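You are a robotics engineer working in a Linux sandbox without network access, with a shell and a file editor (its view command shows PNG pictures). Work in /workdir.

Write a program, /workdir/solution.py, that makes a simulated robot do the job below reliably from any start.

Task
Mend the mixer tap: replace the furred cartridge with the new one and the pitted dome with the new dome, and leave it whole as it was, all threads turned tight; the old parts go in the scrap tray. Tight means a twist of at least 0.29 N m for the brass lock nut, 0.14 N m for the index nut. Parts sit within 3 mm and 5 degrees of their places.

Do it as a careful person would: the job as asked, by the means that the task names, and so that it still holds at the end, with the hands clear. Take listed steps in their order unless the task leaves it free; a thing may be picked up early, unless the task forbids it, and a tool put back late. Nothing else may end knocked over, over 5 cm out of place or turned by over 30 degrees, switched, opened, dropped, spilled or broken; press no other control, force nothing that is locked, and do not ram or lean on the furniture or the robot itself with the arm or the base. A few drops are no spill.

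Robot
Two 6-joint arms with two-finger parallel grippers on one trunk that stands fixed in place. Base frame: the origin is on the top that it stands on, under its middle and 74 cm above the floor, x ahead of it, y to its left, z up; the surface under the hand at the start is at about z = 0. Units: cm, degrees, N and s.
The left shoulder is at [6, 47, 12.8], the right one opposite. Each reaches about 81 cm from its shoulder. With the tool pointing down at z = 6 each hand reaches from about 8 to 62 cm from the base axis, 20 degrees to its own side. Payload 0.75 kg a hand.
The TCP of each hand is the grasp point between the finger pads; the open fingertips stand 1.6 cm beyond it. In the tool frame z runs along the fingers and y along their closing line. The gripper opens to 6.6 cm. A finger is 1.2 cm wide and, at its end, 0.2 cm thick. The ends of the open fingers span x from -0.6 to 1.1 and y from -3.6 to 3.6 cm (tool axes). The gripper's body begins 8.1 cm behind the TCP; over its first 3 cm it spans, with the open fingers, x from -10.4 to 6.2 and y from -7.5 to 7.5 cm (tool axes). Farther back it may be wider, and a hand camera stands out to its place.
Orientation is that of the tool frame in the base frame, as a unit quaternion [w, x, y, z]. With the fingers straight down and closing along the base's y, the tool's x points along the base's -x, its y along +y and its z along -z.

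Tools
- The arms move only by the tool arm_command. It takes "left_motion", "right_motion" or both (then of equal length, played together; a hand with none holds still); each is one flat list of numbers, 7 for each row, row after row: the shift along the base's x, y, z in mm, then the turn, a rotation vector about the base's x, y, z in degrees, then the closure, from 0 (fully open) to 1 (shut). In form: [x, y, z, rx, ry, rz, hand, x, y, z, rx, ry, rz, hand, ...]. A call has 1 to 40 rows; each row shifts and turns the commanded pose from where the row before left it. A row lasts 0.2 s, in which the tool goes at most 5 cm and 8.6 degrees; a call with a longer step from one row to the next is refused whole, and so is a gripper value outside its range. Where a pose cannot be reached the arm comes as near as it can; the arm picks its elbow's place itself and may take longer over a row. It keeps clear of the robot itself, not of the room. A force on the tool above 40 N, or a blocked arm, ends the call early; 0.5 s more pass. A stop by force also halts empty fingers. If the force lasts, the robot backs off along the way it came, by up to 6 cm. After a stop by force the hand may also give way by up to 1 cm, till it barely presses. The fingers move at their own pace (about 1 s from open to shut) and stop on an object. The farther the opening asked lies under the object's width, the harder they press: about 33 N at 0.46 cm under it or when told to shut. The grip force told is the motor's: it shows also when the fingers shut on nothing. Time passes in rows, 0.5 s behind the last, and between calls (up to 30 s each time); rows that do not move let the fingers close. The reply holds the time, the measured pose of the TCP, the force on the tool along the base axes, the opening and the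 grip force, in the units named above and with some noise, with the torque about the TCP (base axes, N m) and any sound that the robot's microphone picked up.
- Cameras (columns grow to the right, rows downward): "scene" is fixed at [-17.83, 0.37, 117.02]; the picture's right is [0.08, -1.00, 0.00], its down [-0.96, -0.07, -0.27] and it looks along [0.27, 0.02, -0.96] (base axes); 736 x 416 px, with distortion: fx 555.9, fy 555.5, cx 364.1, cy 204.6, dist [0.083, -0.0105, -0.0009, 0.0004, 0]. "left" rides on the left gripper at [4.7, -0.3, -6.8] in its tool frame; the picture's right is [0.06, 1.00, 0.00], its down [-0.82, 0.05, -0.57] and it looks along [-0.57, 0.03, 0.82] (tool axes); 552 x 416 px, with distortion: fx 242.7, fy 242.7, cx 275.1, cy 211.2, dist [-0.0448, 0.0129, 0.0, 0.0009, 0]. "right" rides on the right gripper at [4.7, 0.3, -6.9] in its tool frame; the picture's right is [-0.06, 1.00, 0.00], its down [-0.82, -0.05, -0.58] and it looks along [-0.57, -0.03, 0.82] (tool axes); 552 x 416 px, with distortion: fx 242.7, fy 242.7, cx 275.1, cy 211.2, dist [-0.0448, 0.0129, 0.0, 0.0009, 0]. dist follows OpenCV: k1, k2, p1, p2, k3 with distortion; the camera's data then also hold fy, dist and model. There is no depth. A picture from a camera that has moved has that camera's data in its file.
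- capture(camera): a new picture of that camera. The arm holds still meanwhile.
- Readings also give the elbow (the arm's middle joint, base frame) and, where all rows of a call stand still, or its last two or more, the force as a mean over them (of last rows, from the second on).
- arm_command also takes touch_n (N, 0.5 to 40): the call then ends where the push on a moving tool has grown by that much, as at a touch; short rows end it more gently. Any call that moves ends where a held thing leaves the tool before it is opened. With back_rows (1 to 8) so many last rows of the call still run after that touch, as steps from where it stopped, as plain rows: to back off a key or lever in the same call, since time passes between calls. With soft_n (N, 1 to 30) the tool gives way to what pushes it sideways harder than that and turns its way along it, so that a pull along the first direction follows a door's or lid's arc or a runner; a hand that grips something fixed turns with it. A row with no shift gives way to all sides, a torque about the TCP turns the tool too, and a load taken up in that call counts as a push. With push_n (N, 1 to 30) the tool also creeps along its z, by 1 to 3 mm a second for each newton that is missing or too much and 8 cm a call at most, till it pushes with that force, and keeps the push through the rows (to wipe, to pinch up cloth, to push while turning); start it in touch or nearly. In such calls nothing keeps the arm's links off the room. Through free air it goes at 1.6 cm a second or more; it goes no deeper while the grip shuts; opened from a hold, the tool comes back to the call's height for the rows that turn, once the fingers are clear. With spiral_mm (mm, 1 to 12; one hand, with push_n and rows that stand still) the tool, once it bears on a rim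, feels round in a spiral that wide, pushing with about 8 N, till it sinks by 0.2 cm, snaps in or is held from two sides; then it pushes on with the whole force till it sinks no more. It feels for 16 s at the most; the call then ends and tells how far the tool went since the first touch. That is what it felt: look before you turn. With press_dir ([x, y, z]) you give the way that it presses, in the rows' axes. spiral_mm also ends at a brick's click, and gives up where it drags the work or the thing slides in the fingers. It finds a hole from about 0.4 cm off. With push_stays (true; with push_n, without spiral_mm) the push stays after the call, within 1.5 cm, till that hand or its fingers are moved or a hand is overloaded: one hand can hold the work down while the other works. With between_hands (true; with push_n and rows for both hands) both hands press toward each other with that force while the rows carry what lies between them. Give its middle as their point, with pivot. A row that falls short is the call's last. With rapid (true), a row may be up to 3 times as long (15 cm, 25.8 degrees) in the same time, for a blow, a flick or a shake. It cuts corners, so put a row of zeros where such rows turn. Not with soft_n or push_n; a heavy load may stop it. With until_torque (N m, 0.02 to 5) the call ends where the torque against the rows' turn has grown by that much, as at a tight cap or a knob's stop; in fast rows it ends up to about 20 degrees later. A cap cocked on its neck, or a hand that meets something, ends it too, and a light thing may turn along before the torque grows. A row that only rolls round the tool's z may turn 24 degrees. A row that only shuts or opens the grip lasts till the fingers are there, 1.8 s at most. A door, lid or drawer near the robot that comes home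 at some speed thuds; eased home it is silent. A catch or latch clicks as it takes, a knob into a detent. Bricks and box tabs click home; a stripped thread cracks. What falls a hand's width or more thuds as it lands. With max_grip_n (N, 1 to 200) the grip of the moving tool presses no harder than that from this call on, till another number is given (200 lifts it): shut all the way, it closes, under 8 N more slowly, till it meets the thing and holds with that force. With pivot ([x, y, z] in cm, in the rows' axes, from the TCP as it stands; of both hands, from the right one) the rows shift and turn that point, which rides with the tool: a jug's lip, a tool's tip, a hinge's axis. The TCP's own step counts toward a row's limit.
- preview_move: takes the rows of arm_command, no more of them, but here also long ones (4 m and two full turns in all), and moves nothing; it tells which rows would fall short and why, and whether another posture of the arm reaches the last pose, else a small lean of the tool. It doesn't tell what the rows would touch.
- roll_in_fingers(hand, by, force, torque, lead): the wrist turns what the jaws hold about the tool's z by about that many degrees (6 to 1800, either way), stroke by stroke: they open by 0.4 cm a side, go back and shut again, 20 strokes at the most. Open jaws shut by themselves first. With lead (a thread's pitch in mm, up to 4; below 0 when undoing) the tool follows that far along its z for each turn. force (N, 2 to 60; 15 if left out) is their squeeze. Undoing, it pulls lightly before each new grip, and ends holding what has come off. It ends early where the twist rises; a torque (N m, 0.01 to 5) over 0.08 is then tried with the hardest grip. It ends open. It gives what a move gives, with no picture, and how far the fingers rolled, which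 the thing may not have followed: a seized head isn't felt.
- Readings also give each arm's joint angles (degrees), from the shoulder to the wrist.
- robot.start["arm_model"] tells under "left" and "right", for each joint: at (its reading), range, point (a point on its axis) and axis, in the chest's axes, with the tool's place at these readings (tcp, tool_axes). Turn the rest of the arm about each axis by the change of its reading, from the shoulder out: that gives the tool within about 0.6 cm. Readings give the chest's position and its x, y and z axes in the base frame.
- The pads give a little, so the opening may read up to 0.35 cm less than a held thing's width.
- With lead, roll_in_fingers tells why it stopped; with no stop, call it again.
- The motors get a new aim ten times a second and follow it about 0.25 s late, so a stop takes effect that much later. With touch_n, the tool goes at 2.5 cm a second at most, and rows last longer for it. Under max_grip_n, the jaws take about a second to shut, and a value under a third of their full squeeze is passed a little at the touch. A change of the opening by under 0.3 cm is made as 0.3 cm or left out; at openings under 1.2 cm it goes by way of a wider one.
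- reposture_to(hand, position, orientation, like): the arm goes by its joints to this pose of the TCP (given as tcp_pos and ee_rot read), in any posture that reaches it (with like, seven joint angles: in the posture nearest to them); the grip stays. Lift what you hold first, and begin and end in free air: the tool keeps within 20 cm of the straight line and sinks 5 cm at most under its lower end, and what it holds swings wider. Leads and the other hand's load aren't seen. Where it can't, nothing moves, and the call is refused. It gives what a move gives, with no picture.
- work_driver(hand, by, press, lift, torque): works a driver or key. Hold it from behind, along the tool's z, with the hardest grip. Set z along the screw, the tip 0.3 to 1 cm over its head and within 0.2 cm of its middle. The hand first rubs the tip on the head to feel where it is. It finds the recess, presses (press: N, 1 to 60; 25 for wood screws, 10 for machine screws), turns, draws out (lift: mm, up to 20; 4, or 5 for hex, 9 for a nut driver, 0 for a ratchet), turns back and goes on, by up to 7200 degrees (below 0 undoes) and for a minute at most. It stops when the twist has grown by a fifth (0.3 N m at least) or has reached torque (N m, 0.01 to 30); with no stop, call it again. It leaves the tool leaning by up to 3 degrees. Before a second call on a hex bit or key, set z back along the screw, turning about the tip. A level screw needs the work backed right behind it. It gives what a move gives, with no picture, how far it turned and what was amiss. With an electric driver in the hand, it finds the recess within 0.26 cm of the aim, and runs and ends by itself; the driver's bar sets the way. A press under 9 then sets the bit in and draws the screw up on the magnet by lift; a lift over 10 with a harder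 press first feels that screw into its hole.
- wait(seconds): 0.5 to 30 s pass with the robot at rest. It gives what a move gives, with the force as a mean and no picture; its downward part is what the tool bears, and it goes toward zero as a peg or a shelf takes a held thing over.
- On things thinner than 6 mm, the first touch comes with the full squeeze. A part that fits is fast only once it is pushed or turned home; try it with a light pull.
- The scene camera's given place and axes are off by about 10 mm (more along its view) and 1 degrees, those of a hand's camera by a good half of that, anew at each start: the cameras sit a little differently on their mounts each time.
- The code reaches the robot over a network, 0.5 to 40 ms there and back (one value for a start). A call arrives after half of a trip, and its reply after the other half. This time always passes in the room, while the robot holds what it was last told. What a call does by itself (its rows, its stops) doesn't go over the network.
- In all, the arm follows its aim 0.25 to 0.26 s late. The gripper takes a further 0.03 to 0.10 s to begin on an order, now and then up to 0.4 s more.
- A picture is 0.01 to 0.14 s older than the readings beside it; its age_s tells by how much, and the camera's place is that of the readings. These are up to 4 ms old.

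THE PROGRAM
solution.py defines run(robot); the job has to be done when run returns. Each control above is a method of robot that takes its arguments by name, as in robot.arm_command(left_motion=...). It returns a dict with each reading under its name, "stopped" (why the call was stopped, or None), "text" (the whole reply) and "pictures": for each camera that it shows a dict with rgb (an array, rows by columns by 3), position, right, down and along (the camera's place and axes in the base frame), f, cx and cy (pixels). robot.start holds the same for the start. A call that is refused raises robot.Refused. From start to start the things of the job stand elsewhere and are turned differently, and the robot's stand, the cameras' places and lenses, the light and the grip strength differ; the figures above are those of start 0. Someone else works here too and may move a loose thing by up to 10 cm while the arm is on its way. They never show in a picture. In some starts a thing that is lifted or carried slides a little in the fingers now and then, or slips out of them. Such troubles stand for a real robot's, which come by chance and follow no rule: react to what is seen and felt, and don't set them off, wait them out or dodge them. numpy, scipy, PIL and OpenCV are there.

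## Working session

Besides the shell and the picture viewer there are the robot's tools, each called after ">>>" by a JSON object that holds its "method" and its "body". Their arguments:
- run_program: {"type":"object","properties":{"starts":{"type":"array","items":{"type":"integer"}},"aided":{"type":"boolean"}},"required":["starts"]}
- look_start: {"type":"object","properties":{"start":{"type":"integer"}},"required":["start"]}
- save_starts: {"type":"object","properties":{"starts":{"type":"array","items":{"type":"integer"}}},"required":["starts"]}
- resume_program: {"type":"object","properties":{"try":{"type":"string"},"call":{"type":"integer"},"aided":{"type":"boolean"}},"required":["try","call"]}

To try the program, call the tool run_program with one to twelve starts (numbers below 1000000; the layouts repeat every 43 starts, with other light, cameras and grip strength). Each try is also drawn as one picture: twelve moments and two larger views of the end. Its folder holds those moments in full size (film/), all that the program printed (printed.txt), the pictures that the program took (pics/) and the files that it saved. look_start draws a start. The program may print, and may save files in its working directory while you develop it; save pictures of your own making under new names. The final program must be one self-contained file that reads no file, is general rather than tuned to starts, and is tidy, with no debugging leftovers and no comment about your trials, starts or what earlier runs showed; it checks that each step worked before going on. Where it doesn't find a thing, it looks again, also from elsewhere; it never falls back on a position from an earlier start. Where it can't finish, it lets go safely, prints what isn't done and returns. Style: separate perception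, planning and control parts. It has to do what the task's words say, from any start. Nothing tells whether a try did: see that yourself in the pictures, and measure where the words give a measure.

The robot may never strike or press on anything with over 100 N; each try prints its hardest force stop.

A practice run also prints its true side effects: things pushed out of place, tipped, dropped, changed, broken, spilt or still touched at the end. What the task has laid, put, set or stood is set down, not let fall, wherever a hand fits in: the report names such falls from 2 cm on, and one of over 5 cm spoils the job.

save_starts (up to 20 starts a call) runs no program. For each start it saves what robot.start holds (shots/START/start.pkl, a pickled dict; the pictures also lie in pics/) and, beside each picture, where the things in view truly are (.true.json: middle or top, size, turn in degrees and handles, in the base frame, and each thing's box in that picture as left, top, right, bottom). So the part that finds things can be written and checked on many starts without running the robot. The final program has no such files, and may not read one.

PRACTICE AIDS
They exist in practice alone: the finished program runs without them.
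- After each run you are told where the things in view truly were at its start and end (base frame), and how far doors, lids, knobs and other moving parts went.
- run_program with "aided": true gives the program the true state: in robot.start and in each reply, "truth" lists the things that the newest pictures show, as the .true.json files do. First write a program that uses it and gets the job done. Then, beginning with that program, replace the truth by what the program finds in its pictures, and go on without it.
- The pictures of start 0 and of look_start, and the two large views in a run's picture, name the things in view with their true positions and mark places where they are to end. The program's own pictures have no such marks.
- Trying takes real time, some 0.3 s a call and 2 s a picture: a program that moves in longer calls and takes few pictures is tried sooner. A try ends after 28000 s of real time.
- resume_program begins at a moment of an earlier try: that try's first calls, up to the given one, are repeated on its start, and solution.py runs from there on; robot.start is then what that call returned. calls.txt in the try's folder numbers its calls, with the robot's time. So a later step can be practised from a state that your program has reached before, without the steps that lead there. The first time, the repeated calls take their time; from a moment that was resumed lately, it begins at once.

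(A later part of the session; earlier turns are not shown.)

```bash
cd /workdir/dev && cat p4_hand.py
```

```text
class Hand(Arm):
    """An arm with its camera: it looks, carries parts, and works on the tap."""

    GRIP_FORCE = 30.0
    HOVER = 3.5
    STROKE = 240.0
    SURE = 0.28

    def __init__(self, robot, side, bench):
        super().__init__(robot, side, ArmModel(robot.start, side))
        self.bench, self.calibration = bench, Calibration(self.model)
        self.calibrated = False
        self.part, self.hold = None, None

    # --- looking ---

    def picture(self):
        self.rest(2)
        return self.robot.capture(camera=self.side)["pictures"][self.side]["rgb"]

    def look(self, past_load=True):
        rgb = self.picture()
        covered = finger_shadows(self.model.lens, self.model.mount(), self.width)
        if self.part and past_load:
            points = self.model.mount().to_local(surface(self.part.shape, self.hold) * [1.1, 1.1, 1])
            covered.append(cv2.convexHull(self.model.lens.project(points).astype(np.float32))[:, 0])
        view = View(rgb, self.model.lens, self.model.camera(self.q), covered, self.q)
        if self.calibrated and past_load and view.camera.p[2] > 20:
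            self.bench.note(view)
        return view

    def look_at(self, target, turned=0.0):
        """A picture of `target` from above, the camera `turned` from outward; None if out of reach."""
        pose = viewpoint(self.model, target, heading(target - self.chain.shoulder) + turned, max(self.carry_height, 24.0))
        if pose is None:
            return None
        self.go(pose)
        return self.look()

    def measure(self, part, near, reach, depth):
        """The part's pose in a new picture, or None."""
        sightings = find(self.look(), part.shape, near, reach, depth, count=3)
        return sightings[0].pose if sightings and sightings[0].score > self.SURE else None

    def inspect(self):
        """Measure how the held part sits in the fingers."""
        frame = standing(self.pose.p, yaw_of(self.pose))
        view = self.look(past_load=False)
        view.camera = frame.inverse() @ view.camera
        sighting = find_held(view, self.part.shape, frame.inverse() @ self.pose @ self.hold)
        if sighting.score < 0.6 * self.SURE:
            raise Trouble(f"the {self.part.name} doesn't sit right in the fingers")
        self.hold = self.pose.inverse() @ frame @ sighting.pose

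    # --- calibrating ---

    def wake(self):
        """Open the hand at a safe height and find out how its camera sits."""
        self.anchor()
        self.open()
        for pose in survey_poses(self.model)[-2:] + [rest_pose(self.model)]:
            self.glide(pose)
            if self.calibration.fit_fingers(self.picture(), self.width) > 0.6:
                return
        raise Trouble("the fingers don't show in the hand's camera")

    def _views_of_tap(self, stations):
        views = []
        for back, z, turned, pitch in stations:
            outward = heading(self.tap - self.chain.shoulder)
            pose = self.model.reaching(hand_pose(at_height(self.tap, z) - level(outward) * back, outward + turned, pitch))
            if pose is not None:
                self.go(pose)
                views.append(self.look())
        return views

    def calibrate(self, guess, spread, shape, height):
        """Calibrate the arm on the tap, whose topmost part has this shape; returns the pictures, or None."""
        fit = self.calibration
        fit.marks, self.model.errors[:6] = [], 0.0
        fit.expect_tap(guess, spread, 10.0)
        views = self._views_of_tap([(14, 30, 0, 20), (9, 29, 0, 5), (5, 29, 45, 0), (5, 29, -45, 0)])
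        fit.fit_tap(views, shape, height, reach=6.0, screws=0)
        if len(fit.marks) < 2:
            return None
        if LEVER in self.bench.mounted and self.bench.tap is None:
            lever = spin(views, LEVER.shape, standing(at_height(self.tap, LEVER.seat)))
            fit.expect_tap(standing(self.tap, heading(lever.R[:, 0]) - SPOUT_HEADING), spread, 10.0)
        fit.fit_tap(views, shape, height, reach=2.0, screws=14)
        fit.fit_tap(views, shape, height, reach=1.5, screws=6)
        views += self._views_of_tap([(1, 25, -110, 0), (0, 25, -55, 0), (0, 25, 0, 0), (0, 25, 55, 0), (1, 25, 110, 0),
                                     (12, 24.5, 0, 25)])
        for reach, screws in ((1.5, 9), (0.8, 3)):
            fit.fit_tap(views, shape, height, reach, screws)
        self.calibrated = fit.quality() >= 14
        return views if self.calibrated else None

    @property
    def tap(self):
        """The foot of the tap's axis, as this hand has measured it."""
        return self.calibration.tap_pose().p

    # --- moving about ---

    @property
    def foot(self):
        """The held part's foot."""
        return self.pose.to_world(self.hold.p)

    @property
    def carry_height(self):
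        return self.bench.top + 1.6 + (np.linalg.norm(self.hold.p) if self.part else 1.6)

    def go(self, goal):
        """Rise, cross and come down to `goal`."""
        vias = route(self.model, self.q, goal, self.carry_height, self.width, self.bench.obstacles())
        if vias is None:
            raise Trouble("a pose is out of reach")
        for pose, step in ((vias[0], 2.0), (vias[1], 3.0), (goal, 1.5)):
            if self.astray(pose) and not self.glide(pose, step):
                raise Trouble("the arm was stopped on its way")
            if not self.anchored:
                self.anchor()

    def astray(self, pose):
        return np.linalg.norm(self.error(pose)) > 0.4 or np.linalg.norm(rotvec_of(pose.R @ self.pose.R.T)) > 2

    def retreat(self):
        if not self.anchored and self.pose.p[2] > self.carry_height:
            self.anchor()
        self.go(rest_pose(self.model))

    def placing(self, foot, rotation):
        """The pose, turned like this, at which the held part's foot is at `foot`."""
        return Pose(foot - rotation @ self.hold.p, rotation)

    def upright_pitch(self):
        """The pitch of the hand at which the held part stands upright."""
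        axis = self.hold.R[:, 2]
        return float(np.degrees(np.arctan2(-axis[0], -axis[2])))

    # --- picking up and setting down ---

    @staticmethod
    def opening_for(part):
        return min(MAX_OPENING, part.width + 1.7)

    def grip(self, part, place, grasp):
        """Come down on the part that stands at `place`, aiming by the camera, and shut the fingers."""
        self.open(self.opening_for(part))
        self.go(grasp.shifted(UP * self.hover_over(grasp)))
        for _ in range(3):
            seen = self.measure(part, place, 3.0, 0.8)
            if seen is None or np.linalg.norm((seen.p - place.p)[:2]) > 1.8:
                raise Trouble(f"the {part.name} is not where it was")
            shift, place = seen.p - place.p, seen
            grasp = grasp.shifted(shift)
            self.settle(grasp.shifted(UP * self.hover_over(grasp)), within=0.08)
            if np.linalg.norm(shift[:2]) < 0.25:
                break
        if self.slide(grasp, 4.0, step=0.7) > 0.5:
            raise Trouble(f"something is in the way of the fingers at the {part.name}")
        self.settle(grasp, within=0.06)
        self.shut_on(part)
        self.hold = self.pose.inverse() @ place

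    def hover_over(self, grasp):
        return next((rise for rise in (self.HOVER, 3.0, 2.5) if self.model.joints_for(grasp.shifted(UP * rise)) is not None), 2.0)

    def shut_on(self, part):
        if abs(self.close(self.GRIP_FORCE) - part.width) > 0.3:
            raise Trouble(f"the fingers don't hold the {part.name}")
        self.held = self.width

    def carry(self, part):
        """The gripped part is free: lift it a little and see how it sits."""
        self.part = part
        self.bench.loose.pop(part, None)
        if part in self.bench.mounted:
            self.bench.mounted.remove(part)
            rise = self.bench.top + 0.8 - self.foot[2]
        else:
            rise = 4.0
        self.glide(self.model.reaching(self.pose.shifted(UP * max(rise, 0.3))) or self.pose, step=0.6)
        self.inspect()

    def release(self, width):
        self.relax()
        self.part = None
        self.open(min(width, MAX_OPENING))

    def set_down(self, spot, rotation):
        """Lower the held part onto `spot` until it stands, let go and look at it; returns its pose."""
        part = self.part
        self.go(self.placing(spot + UP * 3.5, rotation))
        self.inspect()
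        self.settle(self.placing(spot + UP * 1.2, rotation), self.hold.p, within=0.12)
        self.slide(self.placing(spot - UP * 1.0, rotation), 3.0, step=0.2)
        if self.foot[2] - spot[2] > 0.8:
            raise Trouble(f"the {part.name} meets something before it stands")
        place = self.bench.loose[part] = standing(at_height(self.foot, spot[2]), heading((self.pose.R @ self.hold.R)[:, 0]))
        self.release(part.width + 1.2)
        self.glide(self.pose.shifted(UP * self.HOVER), step=0.8)
        seen = self.measure(part, place, 2.0, 0.8)
        if seen is None:
            raise Trouble(f"the {part.name} doesn't stand where it was put")
        self.bench.loose[part] = Pose(at_height(seen.p, spot[2]), seen.R)

    # --- working on the tap ---

    def on_axis(self, z, yaw):
        return hand_pose(at_height(self.tap, z), yaw)

    def stroke_yaw(self, way):
        """The yaw from which a full stroke can be turned: `way` is 1 to tighten and -1 to undo."""
        return heading(self.tap - self.chain.shoulder) + way * self.STROKE / 2

    def pull_off(self, part, travel):
        """Pull the gripped part straight up by `travel`."""
        if self.slide(self.pose.shifted(UP * travel), 30.0, step=0.3) > 0.4:
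            raise Trouble(f"the {part.name} doesn't come off")

    def unscrew(self, part, thread):
        """Undo the gripped nut stroke by stroke until a light pull lifts it."""
        for stroke in range(1, int(thread.turns * 360 / self.STROKE) + 6):
            z = self.pose.p[2]
            self.glide(self.pose.shifted(UP * 0.35), step=0.2, learn=False)
            self.roll(-self.STROKE)
            self.press(UP * 0.5)
            if self.pose.p[2] - z > 0.6:
                return
            self.press(-UP * 0.5)
            self.release(part.width + 1.1)
            self.roll(self.STROKE)
            risen = min(stroke * self.STROKE / 360, thread.turns) * thread.pitch
            self.settle(self.on_axis(part.seat + part.grip + risen, self.stroke_yaw(-1)), within=0.06)
            self.shut_on(part)
        raise Trouble(f"the {part.name} doesn't come off its thread")

    def lower_onto_tap(self, rotation, entry, rest, force):
        """Lower the held part along the tap's axis from `entry` to `rest`, feeling round where it catches."""
        above = max(entry, self.bench.top + 0.5)
        goal = self.placing(at_height(self.tap, above), rotation)
        self.go(self.model.reaching(goal) or goal)
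        self.inspect()
        offsets = [np.zeros(3)] + [level(a) * r for r, step in ((0.12, 90), (0.25, 60)) for a in range(0, 360, step)]
        for offset in offsets:
            for z in sorted({min(above, max(self.foot[2], entry)), entry}, reverse=True):
                goal = self.placing(at_height(self.tap + offset, z), rotation)
                if self.model.joints_for(goal) is not None:
                    self.settle(goal, self.hold.p, within=0.04 if z == entry else 0.15)
            self.slide(self.placing(at_height(self.tap + offset, entry - 1.3), rotation), min(force, 9.0), step=0.2)
            if self.foot[2] < max(entry - 1.0, rest + 0.25):
                self.slide(self.placing(at_height(self.tap, rest - 0.5), rotation), force, step=0.3)
                if self.foot[2] < rest + 0.4:
                    return
            self.slide(self.placing(at_height(self.tap + offset, entry), rotation), 25.0, step=0.4)
        raise Trouble(f"the {self.part.name} doesn't go onto the tap")

    def _turn_until_tight(self, thread, friction, step):
        """One stroke; returns the twist that the nut took if that is enough, else None."""
        turned, firm = 0.0, []
        while turned < self.STROKE - 1:
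            angle = min(3.0 if firm else step, self.STROKE - turned)
            self.roll(angle)
            turned += angle
            if self.twist - friction < 0.6 * thread.tight:
                firm = []
                continue
            firm.append(self.steady_twist() - friction)
            slipping = len(firm) >= 8 and np.mean(firm[-4:]) < np.mean(firm[-8:-4]) + 0.01
            if firm[-1] > 1.6 * thread.tight or (slipping and np.mean(firm[-4:]) > 1.2 * thread.tight):
                return firm[-1]
        return None

    def screw_on(self, part, thread, friction):
        """Turn the gripped nut, which rests on its thread, until it is tight; ends with open fingers."""
        for stroke in range(int(thread.turns * 360 / self.STROKE) + 6):
            self.lean(self.pose, 1.5)
            early = (stroke + 1) * self.STROKE < (thread.turns - 1.3) * 360 and self.foot[2] > part.seat + 0.15
            twist = self._turn_until_tight(thread, friction, 40.0 if early else 10.0)
            if twist is not None:
                self.roll(-1.0)
                self.release(self.opening_for(part))
                return twist
            self.release(part.width + 1.1)
            self.roll(-self.STROKE)
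            self.settle(self.on_axis(part.seat + part.grip + 0.15, self.stroke_yaw(1)), within=0.06)
            self.shut_on(part)
        raise Trouble(f"the {part.name} doesn't get tight")

    def push_home(self, part, opening, force):
        """Press on the mounted part's top with the fingertips; returns whether it snapped in."""
        top = part.seat + part.shape.face + 1.6
        pose = self.on_axis(top + 1.0, yaw_of(self.pose))
        self.glide(pose.shifted(UP * 0.6), step=0.8)
        self.open(opening)
        self.settle(pose, within=0.08)
        self.heard = []
        self.slide(pose.shifted(-UP * 1.8), force, step=0.2, until="snap")
        self.relax()
        self.glide(pose.shifted(UP * 1.5), step=0.8)
        return "snap" in self.heard
```

```bash
cd /workdir/dev && cat p5_job.py x_dev.py
```

```text
# ======================================================================================
# The job
# ======================================================================================

Thread = namedtuple("Thread", "pitch turns tight")
THREADS = {LOCK_NUT: Thread(0.15, 3.0, 0.29), INDEX_NUT: Thread(0.08, 5.0, 0.14)}

# How a part goes onto the tap: the height of its foot just short of the first close fit,
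# the height at which it comes to rest, and the push that it may take to get there.
Fitting = namedtuple("Fitting", "entry rest force")
FITTINGS = {NEW_CARTRIDGE: Fitting(14.4, 10.6, 20.0), LOCK_NUT: Fitting(16.4, 13.45, 4.0), NEW_DOME: Fitting(16.9, 12.9, 5.0),
            LEVER: Fitting(21.1, 17.3, 10.0), INDEX_NUT: Fitting(21.1, 20.6, 2.0)}


class Job:
    TRIES = 5

    def __init__(self, robot):
        self.robot, self.bench = robot, Bench()
        self.right, self.left = Hand(robot, "right", self.bench), Hand(robot, "left", self.bench)
        self.hand = self.right

    def steps(self):
        return [("finding the tap", self.survey),
                ("taking off the index nut", lambda: self.remove(INDEX_NUT, self.park)),
                ("taking off the lever", lambda: self.remove(LEVER, self.park)),
                ("scrapping the pitted dome", lambda: self.remove(OLD_DOME, self.scrap)),
                ("taking off the lock nut", lambda: self.remove(LOCK_NUT, self.park)),
                ("scrapping the furred cartridge", lambda: self.remove(OLD_CARTRIDGE, self.scrap)),
                ("fitting the new cartridge", lambda: self.install(NEW_CARTRIDGE)),
                ("tightening the lock nut", lambda: self.install(LOCK_NUT)),
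                ("fitting the new dome", lambda: self.install(NEW_DOME)),
                ("fitting the lever", lambda: self.install(LEVER)),
                ("tightening the index nut", lambda: self.install(INDEX_NUT))]

    # --- finding things ---

    def survey(self):
        bench, hand = self.bench, self.right
        if abs(self.left.pose.p[1]) < 38:
            self.left.retreat()
        hand.wake()
        views = []
        for pose in survey_poses(hand.model):
            hand.glide(pose)
            views.append(hand.look())
        middle = standing((28, 0, OLD_DOME.seat))
        domes = [seen for view in views for seen in find(view, OLD_DOME.shape, middle, 24.0, 3.0, count=3)]
        for dome in sorted(domes, key=lambda seen: -seen.score)[:4]:
            close_views = hand.calibrate(standing(at_height(dome.pose.p, 0)), 20.0, INDEX_NUT.shape, INDEX_NUT.seat)
            if close_views:
                break
        else:
            raise Trouble("the tap is not to be seen")
        views += close_views
        self.square_up(views)
        bench.tap = hand.calibration.tap_pose()
        lever = spin(close_views, LEVER.shape, standing(at_height(hand.tap, LEVER.seat)))
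        lever = refine(close_views, LEVER.shape, lever, lever, [0.05, 0.05, 0.1, 0, 0, 5])
        bench.lever_heading = heading(lever.R[:, 0])
        for view in views:
            bench.note(view)
        bench.tray = find_tray(views, hand.chain.shoulder + [20, 17, 0], 32.0)
        for part in (NEW_CARTRIDGE, NEW_DOME):
            seen = max((seen for view in views for seen in self.candidates(view, part)), key=lambda seen: seen.score, default=None)
            if seen:
                bench.loose[part] = seen.pose
            else:
                self.locate(part)

    def square_up(self, views):
        """Turn the calibrated frame so that the foot of the robot's mast lies where it belongs."""
        hand = self.right
        for view in views:
            view.camera = hand.model.camera(view.joints)
        feet = [seen.pose.p for view in views for seen in find(view, MAST_FOOT, standing(MAST_PLACE), 4.0, 0.2, count=1)
                if seen.score > 0.2]
        if feet:
            foot = np.median(feet, 0)
            hand.calibration.swing(heading(MAST_PLACE - hand.chain.shoulder) - heading(foot - hand.chain.shoulder))
        for view in views:
            view.camera = hand.model.camera(view.joints)

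    def candidates(self, view, part, near=None, reach=45.0):
        """Sightings of a loose part that don't coincide with anything else that is known."""
        others = cKDTree(self.bench.things(without=part)[:, :2])
        near = standing(at_height(self.bench.tap.p + [0, -15, 0] if near is None else near, 0))
        return [seen for seen in find(view, part.shape, near, reach, 0.6)
                if seen.score > Hand.SURE and others.query(seen.pose.p[:2])[0] > 0.5 * part.shape.radius]

    def wider_views(self):
        hand = self.hand
        for pose in survey_poses(hand.model):
            hand.go(pose)
            yield hand.look()
        for turned, side in itertools.product((0, 70, -70), range(0, 360, 90)):
            yield hand.look_at(self.bench.tap.p + level(side + 45) * 13, turned)
        picture = self.robot.capture(camera="scene")["pictures"]["scene"]
        yield View(picture["rgb"], Lens(picture), given_pose(picture))

    def confirm(self, part, near, reach):
        for turned in (0, 70, -70):
            view = self.hand.look_at(near, turned)
            for seen in self.candidates(view, part, near, reach) if view else ():
                self.bench.loose[part] = seen.pose
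                return seen.pose
        return None

    def locate(self, part):
        """Where the loose part stands now: first where it was last seen, then everywhere."""
        last = self.bench.loose.pop(part, None)
        place = self.confirm(part, last.p, 14.0) if last else None
        views = self.wider_views()
        while place is None:
            view = next(views, False)
            if view is False:
                raise Trouble(f"the {part.name} is not to be seen")
            for seen in self.candidates(view, part)[:2] if view else ():
                place = place or self.confirm(part, seen.pose.p, 4.0)
        return place

    def locate_tray(self):
        bench, views = self.bench, []
        last, bench.tray = bench.tray, None
        near = [self.hand.look_at(last.p - level(heading(last.p - self.hand.chain.shoulder) + turned) * 3, turned)
                for turned in (40, -40)] if last else []
        views += filter(None, near)
        tray = find_tray(views, last.p, 20.0) if views else None
        wider = filter(None, self.wider_views())
        while tray is None:
            views.append(next(wider, None))
            if views[-1] is None:
                raise Trouble("the scrap tray is not to be seen")
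            tray = find_tray(views, self.right.chain.shoulder + [20, 17, 0], 36.0)
        bench.tray = tray
        return views

    # --- moving parts ---

    def use(self, hand):
        """Work with this hand from now on, the other one out of its way."""
        if hand is not self.hand:
            self.hand.retreat()
            self.hand = hand
        if not hand.calibrated:
            hand.wake()
            top = self.bench.mounted[-1] if self.bench.mounted else None
            if not hand.calibrate(self.bench.tap, 0.3, top.shape if top else TAP_BODY, top.seat if top else 0.0):
                raise Trouble(f"the {hand.side} hand doesn't find the tap")

    def plan_pick(self, hand, part, place):
        """The best grasp of a loose part with which this hand can also bring it to the tap."""
        lift_to = self.bench.top + 1.0 + part.grip
        outward = heading(self.bench.tap.p - hand.chain.shoulder)
        pitches = [pitch for pitch in (0, 10, -10, 20, -20, 30, -30, 40) if hand.model.joints_for(
            hand_pose(at_height(self.bench.tap.p, lift_to - 1), outward + (150 if pitch < 0 else 0), pitch)) is not None]
        yaws = np.arange(0, 360, 15)
        if part is LEVER:
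            yaws = heading(place.R[:, 0]) + np.array([0, 25, -25, 155, -155])
        return choose_grasp(hand.model, self.bench.obstacles(part), place.p + UP * part.grip, hand.opening_for(part),
                            yaws, pitches, lift_to)

    def pick(self, part):
        """Find the loose part and take it, with the right hand unless the left has much more room."""
        place = self.locate(part)
        hand, grasp = self.right, self.plan_pick(self.right, part, place)
        if grasp is None or grasp.room < 1.0:
            other = self.plan_pick(self.left, part, place)
            if other and (grasp is None or other.room > grasp.room + 0.7):
                hand = self.left
        self.use(hand)
        if hand is self.left:
            place = self.locate(part)
            grasp = self.plan_pick(hand, part, place)
        if grasp is None or grasp.room < 0:
            raise Trouble(f"the fingers can't get at the {part.name}")
        hand.grip(part, place, grasp.pose)
        hand.carry(part)

    def detach(self, part):
        self.use(self.right)
        hand = self.hand
        yaw = heading(hand.tap - hand.chain.shoulder)
        if part in THREADS:
            yaw = hand.stroke_yaw(-1)
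        elif part is LEVER:
            yaw = self.bench.lever_heading + (180 if abs(wrap(self.bench.lever_heading - yaw)) > 150 else 0)
        hand.grip(part, self.bench.seat(part, hand.tap), hand.on_axis(part.seat + part.grip, yaw))
        if part in THREADS:
            hand.unscrew(part, THREADS[part])
        else:
            hand.pull_off(part, 3.6 if part is OLD_CARTRIDGE else 1.5)
        hand.carry(part)

    def plan_put(self, foot, yaws):
        """How to turn the hand so that the held part stands upright at `foot`."""
        hand, part = self.hand, self.hand.part
        point = foot + UP * np.linalg.norm(hand.hold.p)
        grasp = choose_grasp(hand.model, self.bench.obstacles(), point, min(MAX_OPENING, part.width + 1.2), yaws,
                             [hand.upright_pitch()], point[2] + 4)
        if grasp is None:
            raise Trouble(f"the hand can't bring the {part.name} to its place")
        return grasp.pose.R

    def hand_yaws_for(self, part_heading):
        hand = self.hand
        if hand.part is not LEVER:
            return np.arange(0, 360, 15)
        upright = hand_pose((0, 0, 0), 0, hand.upright_pitch())
        return [part_heading - heading((upright.R @ hand.hold.R)[:, 0])]

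    def park(self):
        """Set the held part down on a bare spot."""
        hand, part = self.hand, self.hand.part
        for _ in range(self.TRIES):
            spot = self.bench.parking_spot(part, hand.chain.shoulder)
            if spot is None:
                break
            view = hand.look_at(spot.p - level(heading(spot.p - hand.chain.shoulder)) * 1.5)
            if view and spot_is_bare(view, part.shape, spot):
                return hand.set_down(spot.p, self.plan_put(spot.p, self.hand_yaws_for(heading(spot.R[:, 0]))))
            self.bench.taken_spots.append(spot.p)
        raise Trouble(f"there is no room to put the {part.name} down")

    def scrap(self):
        """Set the held part down in the scrap tray."""
        bench, part = self.bench, self.hand.part
        before = bench.tray
        self.locate_tray()
        for other, pose in bench.loose.items():
            if before and np.abs(before.to_local(pose.p)[:2]).max() < TRAY_HALF:
                bench.loose[other] = pose.shifted(bench.tray.p - before.p)
        spot = bench.tray_spot(part).p
        self.hand.set_down(spot, self.plan_put(spot, self.hand_yaws_for(0)))
        if not bench.in_tray(bench.loose[part].p, 0.7 * part.shape.radius):
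            raise Trouble(f"the {part.name} is not in the tray")

    def mount(self, part):
        """Bring the held part onto the tap and make it fast."""
        hand, fitting = self.hand, FITTINGS[part]
        if part in THREADS:
            if abs(hand.upright_pitch()) > 5:
                raise Trouble(f"the {part.name} is askew in the fingers")
            rotation = hand.on_axis(0, hand.stroke_yaw(1)).R
            friction = hand.wrist_friction()
        else:
            rotation = self.plan_put(at_height(hand.tap, max(fitting.entry - 3.5, fitting.rest)),
                                     self.hand_yaws_for(self.bench.lever_heading))
        hand.lower_onto_tap(rotation, *fitting)
        hand.part = None
        self.bench.mounted.append(part)
        if part in THREADS:
            twist = hand.screw_on(part, THREADS[part], friction)
            print(f"The {part.name} is tightened to about {twist:.2f} N m.")
        else:
            hand.release(hand.opening_for(part))
        if part is LEVER and "snap" not in hand.heard and not hand.push_home(part, 1.8, 30.0):
            raise Trouble("the lever doesn't snap onto the stem")
        self.check_seat(part)

    def check_seat(self, part):
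        hand = self.hand
        hand.open(hand.opening_for(part))
        above = Pose(at_height(hand.pose.p, part.seat + part.grip + 3.0), hand.pose.R)
        hand.glide(hand.model.reaching(above) or above, step=0.8)
        seat = self.bench.seat(part, hand.tap)
        seen = hand.measure(part, seat, 1.5, 1.0)
        if seen is None or np.linalg.norm(seen.p - seat.p) > 0.35:
            raise Trouble(f"the {part.name} doesn't sit in its place")

    # --- steps, each tried again after a mishap ---

    def persist(self, part, attempt):
        for tries_left in reversed(range(self.TRIES)):
            try:
                return attempt()
            except Trouble as trouble:
                if not tries_left:
                    raise
                print(f"{str(trouble).capitalize()}; trying again.")
                self.free_hand()

    def free_hand(self):
        """Put down what the hand holds, or let go of what it grips, and rise."""
        hand = self.hand
        if hand.part and hand.held:
            self.park()
        else:
            hand.release(max(hand.width + 1.2, 4.0))
        above = Pose(at_height(hand.pose.p, hand.carry_height), hand.pose.R)
        hand.go(hand.model.reaching(above) or above)

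    def remove(self, part, put_away):
        def attempt():
            self.detach(part) if part in self.bench.mounted else self.pick(part)
            put_away()

        self.persist(part, attempt)

    def install(self, part):
        def attempt():
            self.detach(part) if part in self.bench.mounted else self.pick(part)
            self.mount(part)

        self.persist(part, attempt)

    def stand_clear(self):
        try:
            self.free_hand()
            self.hand.retreat()
        except (Trouble, self.robot.Refused) as trouble:
            print(f"The hand could not be brought clear: {trouble}.")


def run(robot):
    job = Job(robot)
    steps = job.steps()
    try:
        while steps:
            steps[0][1]()
            steps.pop(0)
    except (Trouble, robot.Refused) as trouble:
        print(f"Stopped: {trouble}. Not done: {', '.join(name for name, _ in steps)}.")
    job.stand_clear()
    if not steps:
        print("The tap is mended.")


# ---- development harness: logging only ----
import pickle,time,traceback,os
np.set_printoptions(precision=2, suppress=True, linewidth=220)
LOGF=None; META=[]; DEV=dict(n=0,truth=None,job=None,depth=0,pic=0,t=0)
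def log(*a):
    global LOGF
    if LOGF is None: LOGF=open('log.txt','w')
    print('%4d'%DEV['n']+' '*DEV['depth'],*a,file=LOGF); LOGF.flush()
class Spy:
    def __init__(s,robot): s.robot=robot; s.start=robot.start; s.Refused=robot.Refused
    def __getattr__(s,name):
        def f(**kw):
            DEV['n']+=1; r=getattr(s.robot,name)(**kw)
            if name=='capture': DEV['truth']=r.get('truth'); DEV['pic']=DEV['n']; return r
            extra=[l for l in r['text'].split('\n') if l and not l.startswith(('t:','left_','right_','chest','right joints allow','left joints allow','stops so far','taken'))]
            if extra: log('TEXT',name,extra)
            DEV['t']=r['t']
            return r
        return f
def fmt(x):
    if isinstance(x,Part): return x.name
    if isinstance(x,Shape): return next((p.name for p in ALLP if p.shape is x),'shape')
    if isinstance(x,Pose): return '%s/%.0f'%(x.p,heading(x.R[:,0])) if x.R[2,2]>0 else '%s/y%.0f/t%.0f'%(x.p,yaw_of(x),np.degrees(np.arccos(min(1,-x.R[2,2]))))
    if isinstance(x,Sighting): return '%s s%.2f'%(fmt(x.pose),x.score)
    if isinstance(x,Grasp): return '%s room %.1f'%(fmt(x.pose),x.room)
    if isinstance(x,float): return '%.2f'%x
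    if isinstance(x,np.ndarray): return str(x) if x.size<=6 and x.ndim==1 else '.'
    if isinstance(x,(list,tuple)): return '['+', '.join(fmt(v) for v in x[:3])+']'
    if isinstance(x,(View,Hand,Job,ArmModel)) or callable(x): return getattr(x,'side','') or '.'
    return str(x)
ALLP=[INDEX_NUT,LEVER,LOCK_NUT,OLD_DOME,NEW_DOME,OLD_CARTRIDGE,NEW_CARTRIDGE]
def truth_of(part):
    for t in DEV['truth'] or []:
        if part.name in t['name'] and 'centre' in t:
            c=np.array([*t['centre'][:2],t['foot_top_z'][0]],float)
            if part is LEVER: c-=level(t['yaw']+270)*3.45
            return c,t['yaw']+270,t['tilt']
def traced(cls,name,enter=False,after=None):
    f=getattr(cls,name)
    def g(*a,**k):
        if enter: log('>',name,*map(fmt,a[1:])); DEV['depth']+=1
        try: r=f(*a,**k)
        except Trouble as e:
            if not getattr(e,'told',0): e.told=1; log('!! TROUBLE in',name,e,'p',DEV['job'].hand.pose.p,'w',DEV['job'].hand.width)
            raise
        finally: DEV['depth']-=enter
        if not enter: log(name,*map(fmt,a[1:]),'->',fmt(r),*(after(a,r) if after else ()))
        return r
    setattr(cls,name,g)
for n in('survey','remove','install','pick','detach','park','scrap','mount','locate','locate_tray','free_hand','check_seat'): traced(Job,n,True)
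for n in('plan_pick',): traced(Job,n)
for n in('grip','set_down','unscrew','screw_on','lower_onto_tap','push_home','calibrate'): traced(Hand,n,True)
def vs(h,part,pose):
    t=truth_of(part)
    if not t or pose is None: return ()
    T=DEV.get('tap'); return ('TRUE',t[0],'tilt',t[2],'err',pose.p-t[0]-(h.tap-T if T is not None else 0))
traced(Hand,'measure',after=lambda a,r:vs(a[0],a[1],r))
traced(Hand,'inspect',after=lambda a,r:(a[0].part.name,'hold',a[0].hold.p,'pitch %.1f'%a[0].upright_pitch(),'s%.2f'%DEV['held'].score,*vs(a[0],a[0].part,a[0].pose@a[0].hold)))
traced(Hand,'slide',after=lambda a,r:('p',a[0].pose.p,'F',a[0].force))
traced(Hand,'close'); traced(Hand,'wrist_friction'); traced(Hand,'_turn_until_tight',after=lambda a,r:('z %.2f'%a[0].pose.p[2],np.array(DEV.pop('tw',[])[-22:])))
traced(Calibration,'fit_fingers'); traced(Calibration,'swing')
traced(Calibration,'fit_tap',after=lambda a,r:([len(m[1]) for m in a[0].marks],'q',a[0].quality(),a[0].model.errors,a[0].tap))
_roll=Hand.roll
def roll(s,a,**k):
    r=_roll(s,a,**k)
    if 0<a<50: DEV.setdefault('tw',[]).append(s.twist)
    return r
Hand.roll=roll
_settle=Hand.settle
def settle(s,g,point=(0,0,0),**k):
    r=_settle(s,g,point,**k)
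    if not r: log('settle failed',s.error(g,point))
    return r
Hand.settle=settle
_find,_held=find,find_held
def find(view,shape,near,reach,*a,**k):
    r=_find(view,shape,near,reach,*a,**k); META.append(dict(kind='find',pic=view.pic,shape=fmt(shape),near=tuple(near),reach=reach,cam=tuple(view.camera),res=[(tuple(x.pose),x.score) for x in r]))
    if DEV['job'].bench.tap and 'locate' in ''.join(x.name for x in traceback.extract_stack()) or reach in(3.,2.): log('   find',view.pic,fmt(shape),fmt(r))
    return r
def find_held(view,shape,exp):
    r=DEV['held']=_held(view,shape,exp); META.append(dict(kind='held',pic=view.pic,shape=fmt(shape),near=tuple(exp),cam=tuple(view.camera),res=[(tuple(r.pose),r.score)])); return r
_vinit=View.__init__
def vinit(s,rgb,lens,camera,covered=(),joints=None):
    _vinit(s,rgb,lens,camera,covered,joints); s.pic=DEV['pic']; h=DEV['job'].hand
    META.append(dict(kind='view',pic=s.pic,lens=lens.__dict__,cam=tuple(camera),covered=covered,q=joints,side=h.side,w=h.width,tool=tuple(h.pose),errors=h.model.errors.copy(),truth=DEV['truth'],tap=h.tap))
View.__init__=vinit
_survey=Job.survey
def survey(s):
    T={t['name']:t for t in s.robot.start.get('truth',[])}
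    _survey(s); b=s.bench
    if 'index nut' in T: DEV['tap']=at_height(T['index nut']['centre'],0)
    log('TAP',fmt(b.tap),'true',DEV.get('tap'),'lever %.1f'%b.lever_heading,'tray',fmt(b.tray),T.get('scrap tray',{}).get('centre'),[(p.name,v.p,T.get(p.name,{}).get('centre')) for p,v in b.loose.items()])
    im=np.zeros((*b.bare.shape,3),np.uint8); im[b.seen]=90; im[b.bare]=(90,160,210); im[b.white&~b.bare]=255; im=cv2.resize(im,None,fx=5,fy=5,interpolation=0)
    for P,col in((b.clutter(),None),(b.things(),(0,160,0))):
        for x,y,z in P[np.argsort(P[:,2])]: cv2.circle(im,(int((y+72.5)*5),int((x+14.5)*5)),1,col or ((0,0,255) if z>5 else (255,0,0)),-1)
    cv2.imwrite('map.png',im[::-1,::-1])
Job.survey=survey
_jinit=Job.__init__
def jinit(s,robot): _jinit(s,robot); DEV['job']=s
Job.__init__=jinit
_steps=Job.steps
Job.steps=lambda s:_steps(s)[:globals().get('NSTEPS',99)]
_run=run
def run(robot):
    t0=time.time(); c0=time.process_time()
    try: _run(Spy(robot))
    except Exception: log(traceback.format_exc()); raise
    finally:
        log('END t',DEV['t'],'real %.0f cpu %.0f'%(time.time()-t0,time.process_time()-c0))
        h=DEV['job'].right; pickle.dump(dict(meta=META,errors=h.model.errors,tap=h.tap,start={k:v for k,v in robot.start.items()}),open('meta.pkl','wb'))
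```

```bash
cd /workdir/dev && cat see.py lib.py mont.py lay.py; ./L; ls ../runs | tail -5; ls ../runs/026*/ ../runs/026*/pics
```

```text
from lib import *
exec(open('/workdir/dev/p1_see.py').read())
NAMES=dict(index='index nut',lever='tap lever',nut='lock nut',dome='new dome',olddome='pitted dome',cart='new cartridge',oldcart='furred cartridge')
def view_of(p,m): return View(p['rgb'],m.lens,p['cam'],finger_shadows(m.lens,m.mount(),p['w']))
def overlay(v,shape,pose,size=420,col=(0,255,255)):
    _,px,n=drawn(v,shape,pose); lo,hi=px.min(0),px.max(0); c=(lo+hi)/2; s=size/((hi-lo).max()*1.25+6)
    M=np.array([[s,0,size/2-s*c[0]],[0,s,size/2-s*c[1]]]); im=cv2.warpAffine(np.clip(v.rgb*(.6+.4*v.open[...,None])*1.15,0,255).astype(np.uint8),M,(size,size),flags=cv2.INTER_CUBIC)
    for q in px@M[:,:2].T+M[:,2]: cv2.circle(im,(int(q[0]*8),int(q[1]*8)),9,col,-1,cv2.LINE_AA,3)
    return im
def true_pose(p,X,key):
    for t in p['truth'] or []:
        if NAMES[key] in t['name']:
            s=np.array([6,-47,0.]); a=heading(X['tap']-s)-heading(np.array([19,-5,0])-s); c=np.array([*t['centre'][:2],t['foot_top_z'][0]],float); yaw=t['yaw']+270
            if key=='lever': c-=level(yaw)*3.45
            return Pose(turn(UP*a)@(c-s)+s,turn(UP*(yaw+a)))
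PARTS=dict(index=INDEX_NUT,lever=LEVER,nut=LOCK_NUT,dome=NEW_DOME,olddome=OLD_DOME,cart=NEW_CARTRIDGE,oldcart=OLD_CARTRIDGE)
SHAPES={k:p.shape for k,p in PARTS.items()}
import pickle,glob,numpy as np,cv2,json
exec(open('/workdir/dev/p0_geometry.py').read())
np.set_printoptions(precision=2,suppress=True,linewidth=200)
def mk(cls,d):
    o=cls.__new__(cls); o.__dict__=dict(d); return o
def model_of(path):
    d=pickle.load(open(path,'rb')); ch=mk(Chain,d['chain']); ch.tool=Pose(*ch.tool); ch.side='right'; ch.signs=np.ones(6)
    if 'cal' in d:
        x=d['cal']['x']; return mk(ArmModel,dict(chain=ch,lens=mk(Lens,d['lens']),given_mount=Pose(*d['m0']),errors=x[:12].copy())),dict(tap=d['cal']['tap0']+[x[12],x[13],0])
    return mk(ArmModel,dict(chain=ch,lens=mk(Lens,d['lens']),given_mount=Pose(*d['gm']),errors=d['errors'])),d['extra']
def pics(run):
    st=sorted(glob.glob(f'/workdir/runs/{run}*/state*.pkl'))[-1]; m,X=model_of(st)
    P=pickle.load(open(st.rsplit('/',1)[0]+'/pics.pkl','rb'))
    for p in P: p['cam']=m.camera(p['q']); p['rgb']=p['pic']['rgb']; p['lens']=m.lens; p['tool']=m.tool(p['q'])
    return P,m,X
def proj(p,X): return p['lens'].project(p['cam'].to_local(X))
def ray(p,uv): return unit(p['lens'].rays(uv)@p['cam'].R.T)
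def onz(p,uv,z):
    d=ray(p,uv); return p['cam'].p+d*((z-p['cam'].p[2])/d[:,2])[:,None]
def plane(p,o,a,b,w,h,s=20):
    """resample picture on the plane o+a*u+b*v, u in -w..w, v in -h..h (v up)"""
    U,V=np.meshgrid(np.arange(-w,w,1/s),np.arange(h,-h,-1/s)); X=o+U[...,None]*a+V[...,None]*b
    L=p['cam'].to_local(X); uv=p['lens'].project(L).astype(np.float32); uv[L[...,2]<1]=-9
    return cv2.remap(p['rgb'],uv[...,0],uv[...,1],cv2.INTER_CUBIC)
def gridded(im,s,u0,v0,every=1,col=(0,255,255)):
    im=np.ascontiguousarray(im); H,W=im.shape[:2]; ov=im.copy()
    for k in np.arange(np.ceil(u0/every)*every,u0+W/s,every):
        x=int(round((k-u0)*s)); cv2.line(ov,(x,0),(x,H),col,1); cv2.putText(im,'%g'%round(k,2),(x+2,12),0,.4,(255,255,255),1)
    for k in np.arange(np.floor(v0/every)*every,v0-H/s,-every):
        y=int(round((v0-k)*s)); cv2.line(ov,(0,y),(W,y),col,1); cv2.putText(im,'%g'%round(k,2),(2,y-2),0,.4,(255,255,255),1)
    return cv2.addWeighted(im,.78,ov,.22,0)
def show(ims,path='/workdir/view/a.png',cols=3):
    H=max(i.shape[0] for i in ims); W=max(i.shape[1] for i in ims); rows=(len(ims)+cols-1)//cols; out=np.zeros((rows*H,cols*W,3),np.uint8)
    for k,i in enumerate(ims): out[k//cols*H:k//cols*H+i.shape[0],k%cols*W:k%cols*W+i.shape[1]]=i
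    cv2.imwrite(path,out[...,::-1])
def tri(*obs):
    A=np.zeros((3,3)); b=np.zeros(3)
    for p,uv in obs:
        d=ray(p,[uv])[0]; M=np.eye(3)-np.outer(d,d); A+=M; b+=M@p['cam'].p
    return np.linalg.solve(A,b)
def scatter(x,y,title='',W=520,H=400,c=None):
    x=np.asarray(x,float);y=np.asarray(y,float); im=np.full((H,W,3),255,np.uint8); x0,x1,y0,y1=x.min(),x.max()+1e-9,y.min(),y.max()+1e-9
    U=lambda v:int(40+(v-x0)/(x1-x0)*(W-50)); V=lambda v:int(H-25-(v-y0)/(y1-y0)*(H-45))
    def ticks(a,b):
        s=10**np.floor(np.log10((b-a)/4)); s*=[1,2,5,10][int(np.searchsorted([1.5,3.5,7.5],(b-a)/5/s))]; return np.arange(np.ceil(a/s)*s,b,s)
    for t in ticks(x0,x1): cv2.line(im,(U(t),0),(U(t),H-20),(215,)*3); cv2.putText(im,'%g'%round(t,3),(U(t)-10,H-6),0,.4,(0,0,0))
    for t in ticks(y0,y1): cv2.line(im,(35,V(t)),(W,V(t)),(215,)*3); cv2.putText(im,'%g'%round(t,3),(2,V(t)+4),0,.4,(0,0,0))
    c=np.linspace(0,1,len(x)) if c is None else c; cols=cv2.applyColorMap((np.asarray(c)*255).astype(np.uint8)[:,None],cv2.COLORMAP_JET)[:,0,::-1]
    for a,b,k in zip(x,y,cols): cv2.circle(im,(U(a),V(b)),2,tuple(int(v) for v in k),-1)
    cv2.putText(im,title,(50,14),0,.5,(0,0,0)); return im
import sys,cv2,numpy as np,glob
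out=sys.argv[1]; cols=int(sys.argv[2]); sc=float(sys.argv[3]); fs=sys.argv[4:]
ims=[]
for f in fs:
    im=cv2.imread(f); im=cv2.resize(im,None,fx=sc,fy=sc,interpolation=cv2.INTER_CUBIC if sc>1 else cv2.INTER_AREA)
    cv2.putText(im,f.split('/')[-1][:-4],(3,14),0,0.5,(0,255,255),1); ims.append(im)
h=max(i.shape[0] for i in ims); w=max(i.shape[1] for i in ims)
ims=[cv2.copyMakeBorder(i,0,h-i.shape[0],0,w-i.shape[1],0) for i in ims]
while len(ims)%cols: ims.append(np.zeros_like(ims[0]))
cv2.imwrite(out,np.vstack([np.hstack(ims[i:i+cols]) for i in range(0,len(ims),cols)]))
import json,glob,pickle,numpy as np
def layout(s):
    T={}
    for k in (s%43,s%43+43):
        for f in glob.glob(f'/workdir/shots/{k}/pics/*.true.json'):
            for t in json.load(open(f))['things']: T.setdefault(t['name'],t)
    return T
def boxd(p,t):
    if t is None: return np.nan
    a=np.radians(t['yaw']); d=np.array(p[:2])-t['centre'][:2]; l=np.array([d@[np.cos(a),np.sin(a)],d@[-np.sin(a),np.cos(a)]])
    return np.linalg.norm(np.maximum(abs(l)-np.array(t['size'][:2])/2,0))
if __name__=='__main__':
  for s in range(43):
    T=layout(s); st=pickle.load(open(f'/workdir/shots/{s}/start.pkl','rb')); L=T.get('tap leaflet'); o=f'{s:2d} '
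    tap=np.array((T.get('index nut') or T.get('pitted dome') or {'centre':[np.nan]*3})['centre'][:2])
    o+=f'tap {tap} L{boxd(tap,L):3.0f} | '
    for n in('new cartridge','new dome'):
        if n in T:
            c=np.array(T[n]['centre'][:2]); o+=f'{n[4:8]} d{(c-tap).round().astype(int)!s:10} R{np.linalg.norm(c-[6,-47]):3.0f} Lf{boxd(c,L):3.0f} m{np.linalg.norm(c):3.0f} | '
    print(o,'l',np.round(st['left_tcp_pos']).astype(int),'r',np.round(st['right_tcp_pos']).astype(int))
/workdir/runs/026_start0
   0 > survey
   5  fit_fingers . 6.59 -> 0.99
  26  > calibrate [17.38 -4.88  0.  ]/0 20.00 index nut 19.70
  40   fit_tap [., ., .] index nut 19.70 -> None [1, 1, 1, 1] q 4 [ 0.01 -0.57 -0.23 -0.95  0.48  4.86  0.41  0.49 -0.7  -0.07  0.41  0.49] [18.76 -5.39  0.  ]
  40      find 30 index nut [[18.9  -4.83 19.31]/-2 s0.34]
  40      find 34 index nut [[18.92 -4.75 18.95]/-2 s0.39]
  40      find 37 index nut [[18.49 -5.58 19.91]/-2 s0.59]
  40      find 40 index nut [[18.76 -5.6  19.69]/-2 s0.52]
  40   fit_tap [., ., .] index nut 19.70 -> None [3, 3, 3, 3] q 12 [-0.02  0.36 -0.18 -4.22 -0.43  3.49  0.42  0.47 -0.7  -0.12  0.51  0.48] [20.06 -5.65 -0.37]
  40   fit_tap [., ., .] index nut 19.70 -> None [3, 3, 3, 3] q 12 [-0.02 -0.08  0.17 -4.39 -0.5   3.49  0.42  0.46 -0.7  -0.11  0.53  0.49] [20.16 -5.79 -0.39]
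  60   fit_tap [., ., .] index nut 19.70 1.50 9 -> None [3, 3, 3, 3, 3, 3, 3, 4, 4, 3] q 30 [ 0.    0.15  0.04 -4.57 -0.63  4.57  0.42  0.48 -0.7  -0.15  0.46  0.52] [20.4  -5.68 -1.36]
  60   fit_tap [., ., .] index nut 19.70 0.80 3 -> None [3, 3, 3, 3, 3, 3, 3, 4, 4, 3] q 31 [ 0.    0.13  0.06 -4.57 -0.62  4.53  0.42  0.48 -0.7  -0.15  0.46  0.51] [20.4  -5.69 -1.31]
  60  swing 2.49 -> None
  60 TAP [18.58 -5.11  0.  ]/1 true [19. -5.  0.] lever 121.0 tray None [26.5, -38.0, 1.3] [('new cartridge', array([ 6.95, -9.14, -0.38]), [7.4, -9.0, 5.0]), ('new dome', array([ 33.26, -13.87,  -0.6 ]), [33.2, -14.1, 2.2])]
  60 > free_hand
  64 END t 83.6 real 68 cpu 12
022_start0
023_start0
024_start0
025_start0
026_start0
../runs/026_start0/:
calls.txt
film
film.png
log.txt
map.png
meta.pkl
pics
printed.txt
solution.py

../runs/026_start0/pics:
000_left.json
000_left.png
000_right.json
000_right.png
000_scene.json
000_scene.png
005_right.json
005_right.png
009_right.json
009_right.png
012_right.json
012_right.png
016_right.json
016_right.png
019_right.json
019_right.png
023_right.json
023_right.png
026_right.json
026_right.png
030_right.json
030_right.png
035_right.json
035_right.png
039_right.json
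039_right.png
043_right.json
043_right.png
047_right.json
047_right.png
052_right.json
052_right.png
055_right.json
055_right.png
059_right.json
059_right.png
062_right.json
062_right.png
066_right.json
066_right.png
071_right.json
071_right.png
```

```bash
cd /workdir/dev && head -20 ../runs/026*/calls.txt; python3 mont.py ../view/b.png 4 0.8 $(ls ../runs/026*/pics/*_right.png | sed -n 2,9p)
```

```text
1 0.7 s reposture_to
2 1.4 s arm_command
3 3.6 s arm_command
4 4.5 s arm_command
5 4.5 s capture
6 6.9 s arm_command
7 7.8 s arm_command
8 7.8 s capture
9 9.7 s arm_command
10 10.7 s arm_command
11 10.7 s capture
12 12.6 s arm_command
13 13.5 s arm_command
14 13.6 s capture
15 15.5 s arm_command
16 16.4 s arm_command
17 16.4 s capture
18 18.6 s arm_command
19 19.5 s arm_command
20 19.5 s capture
```

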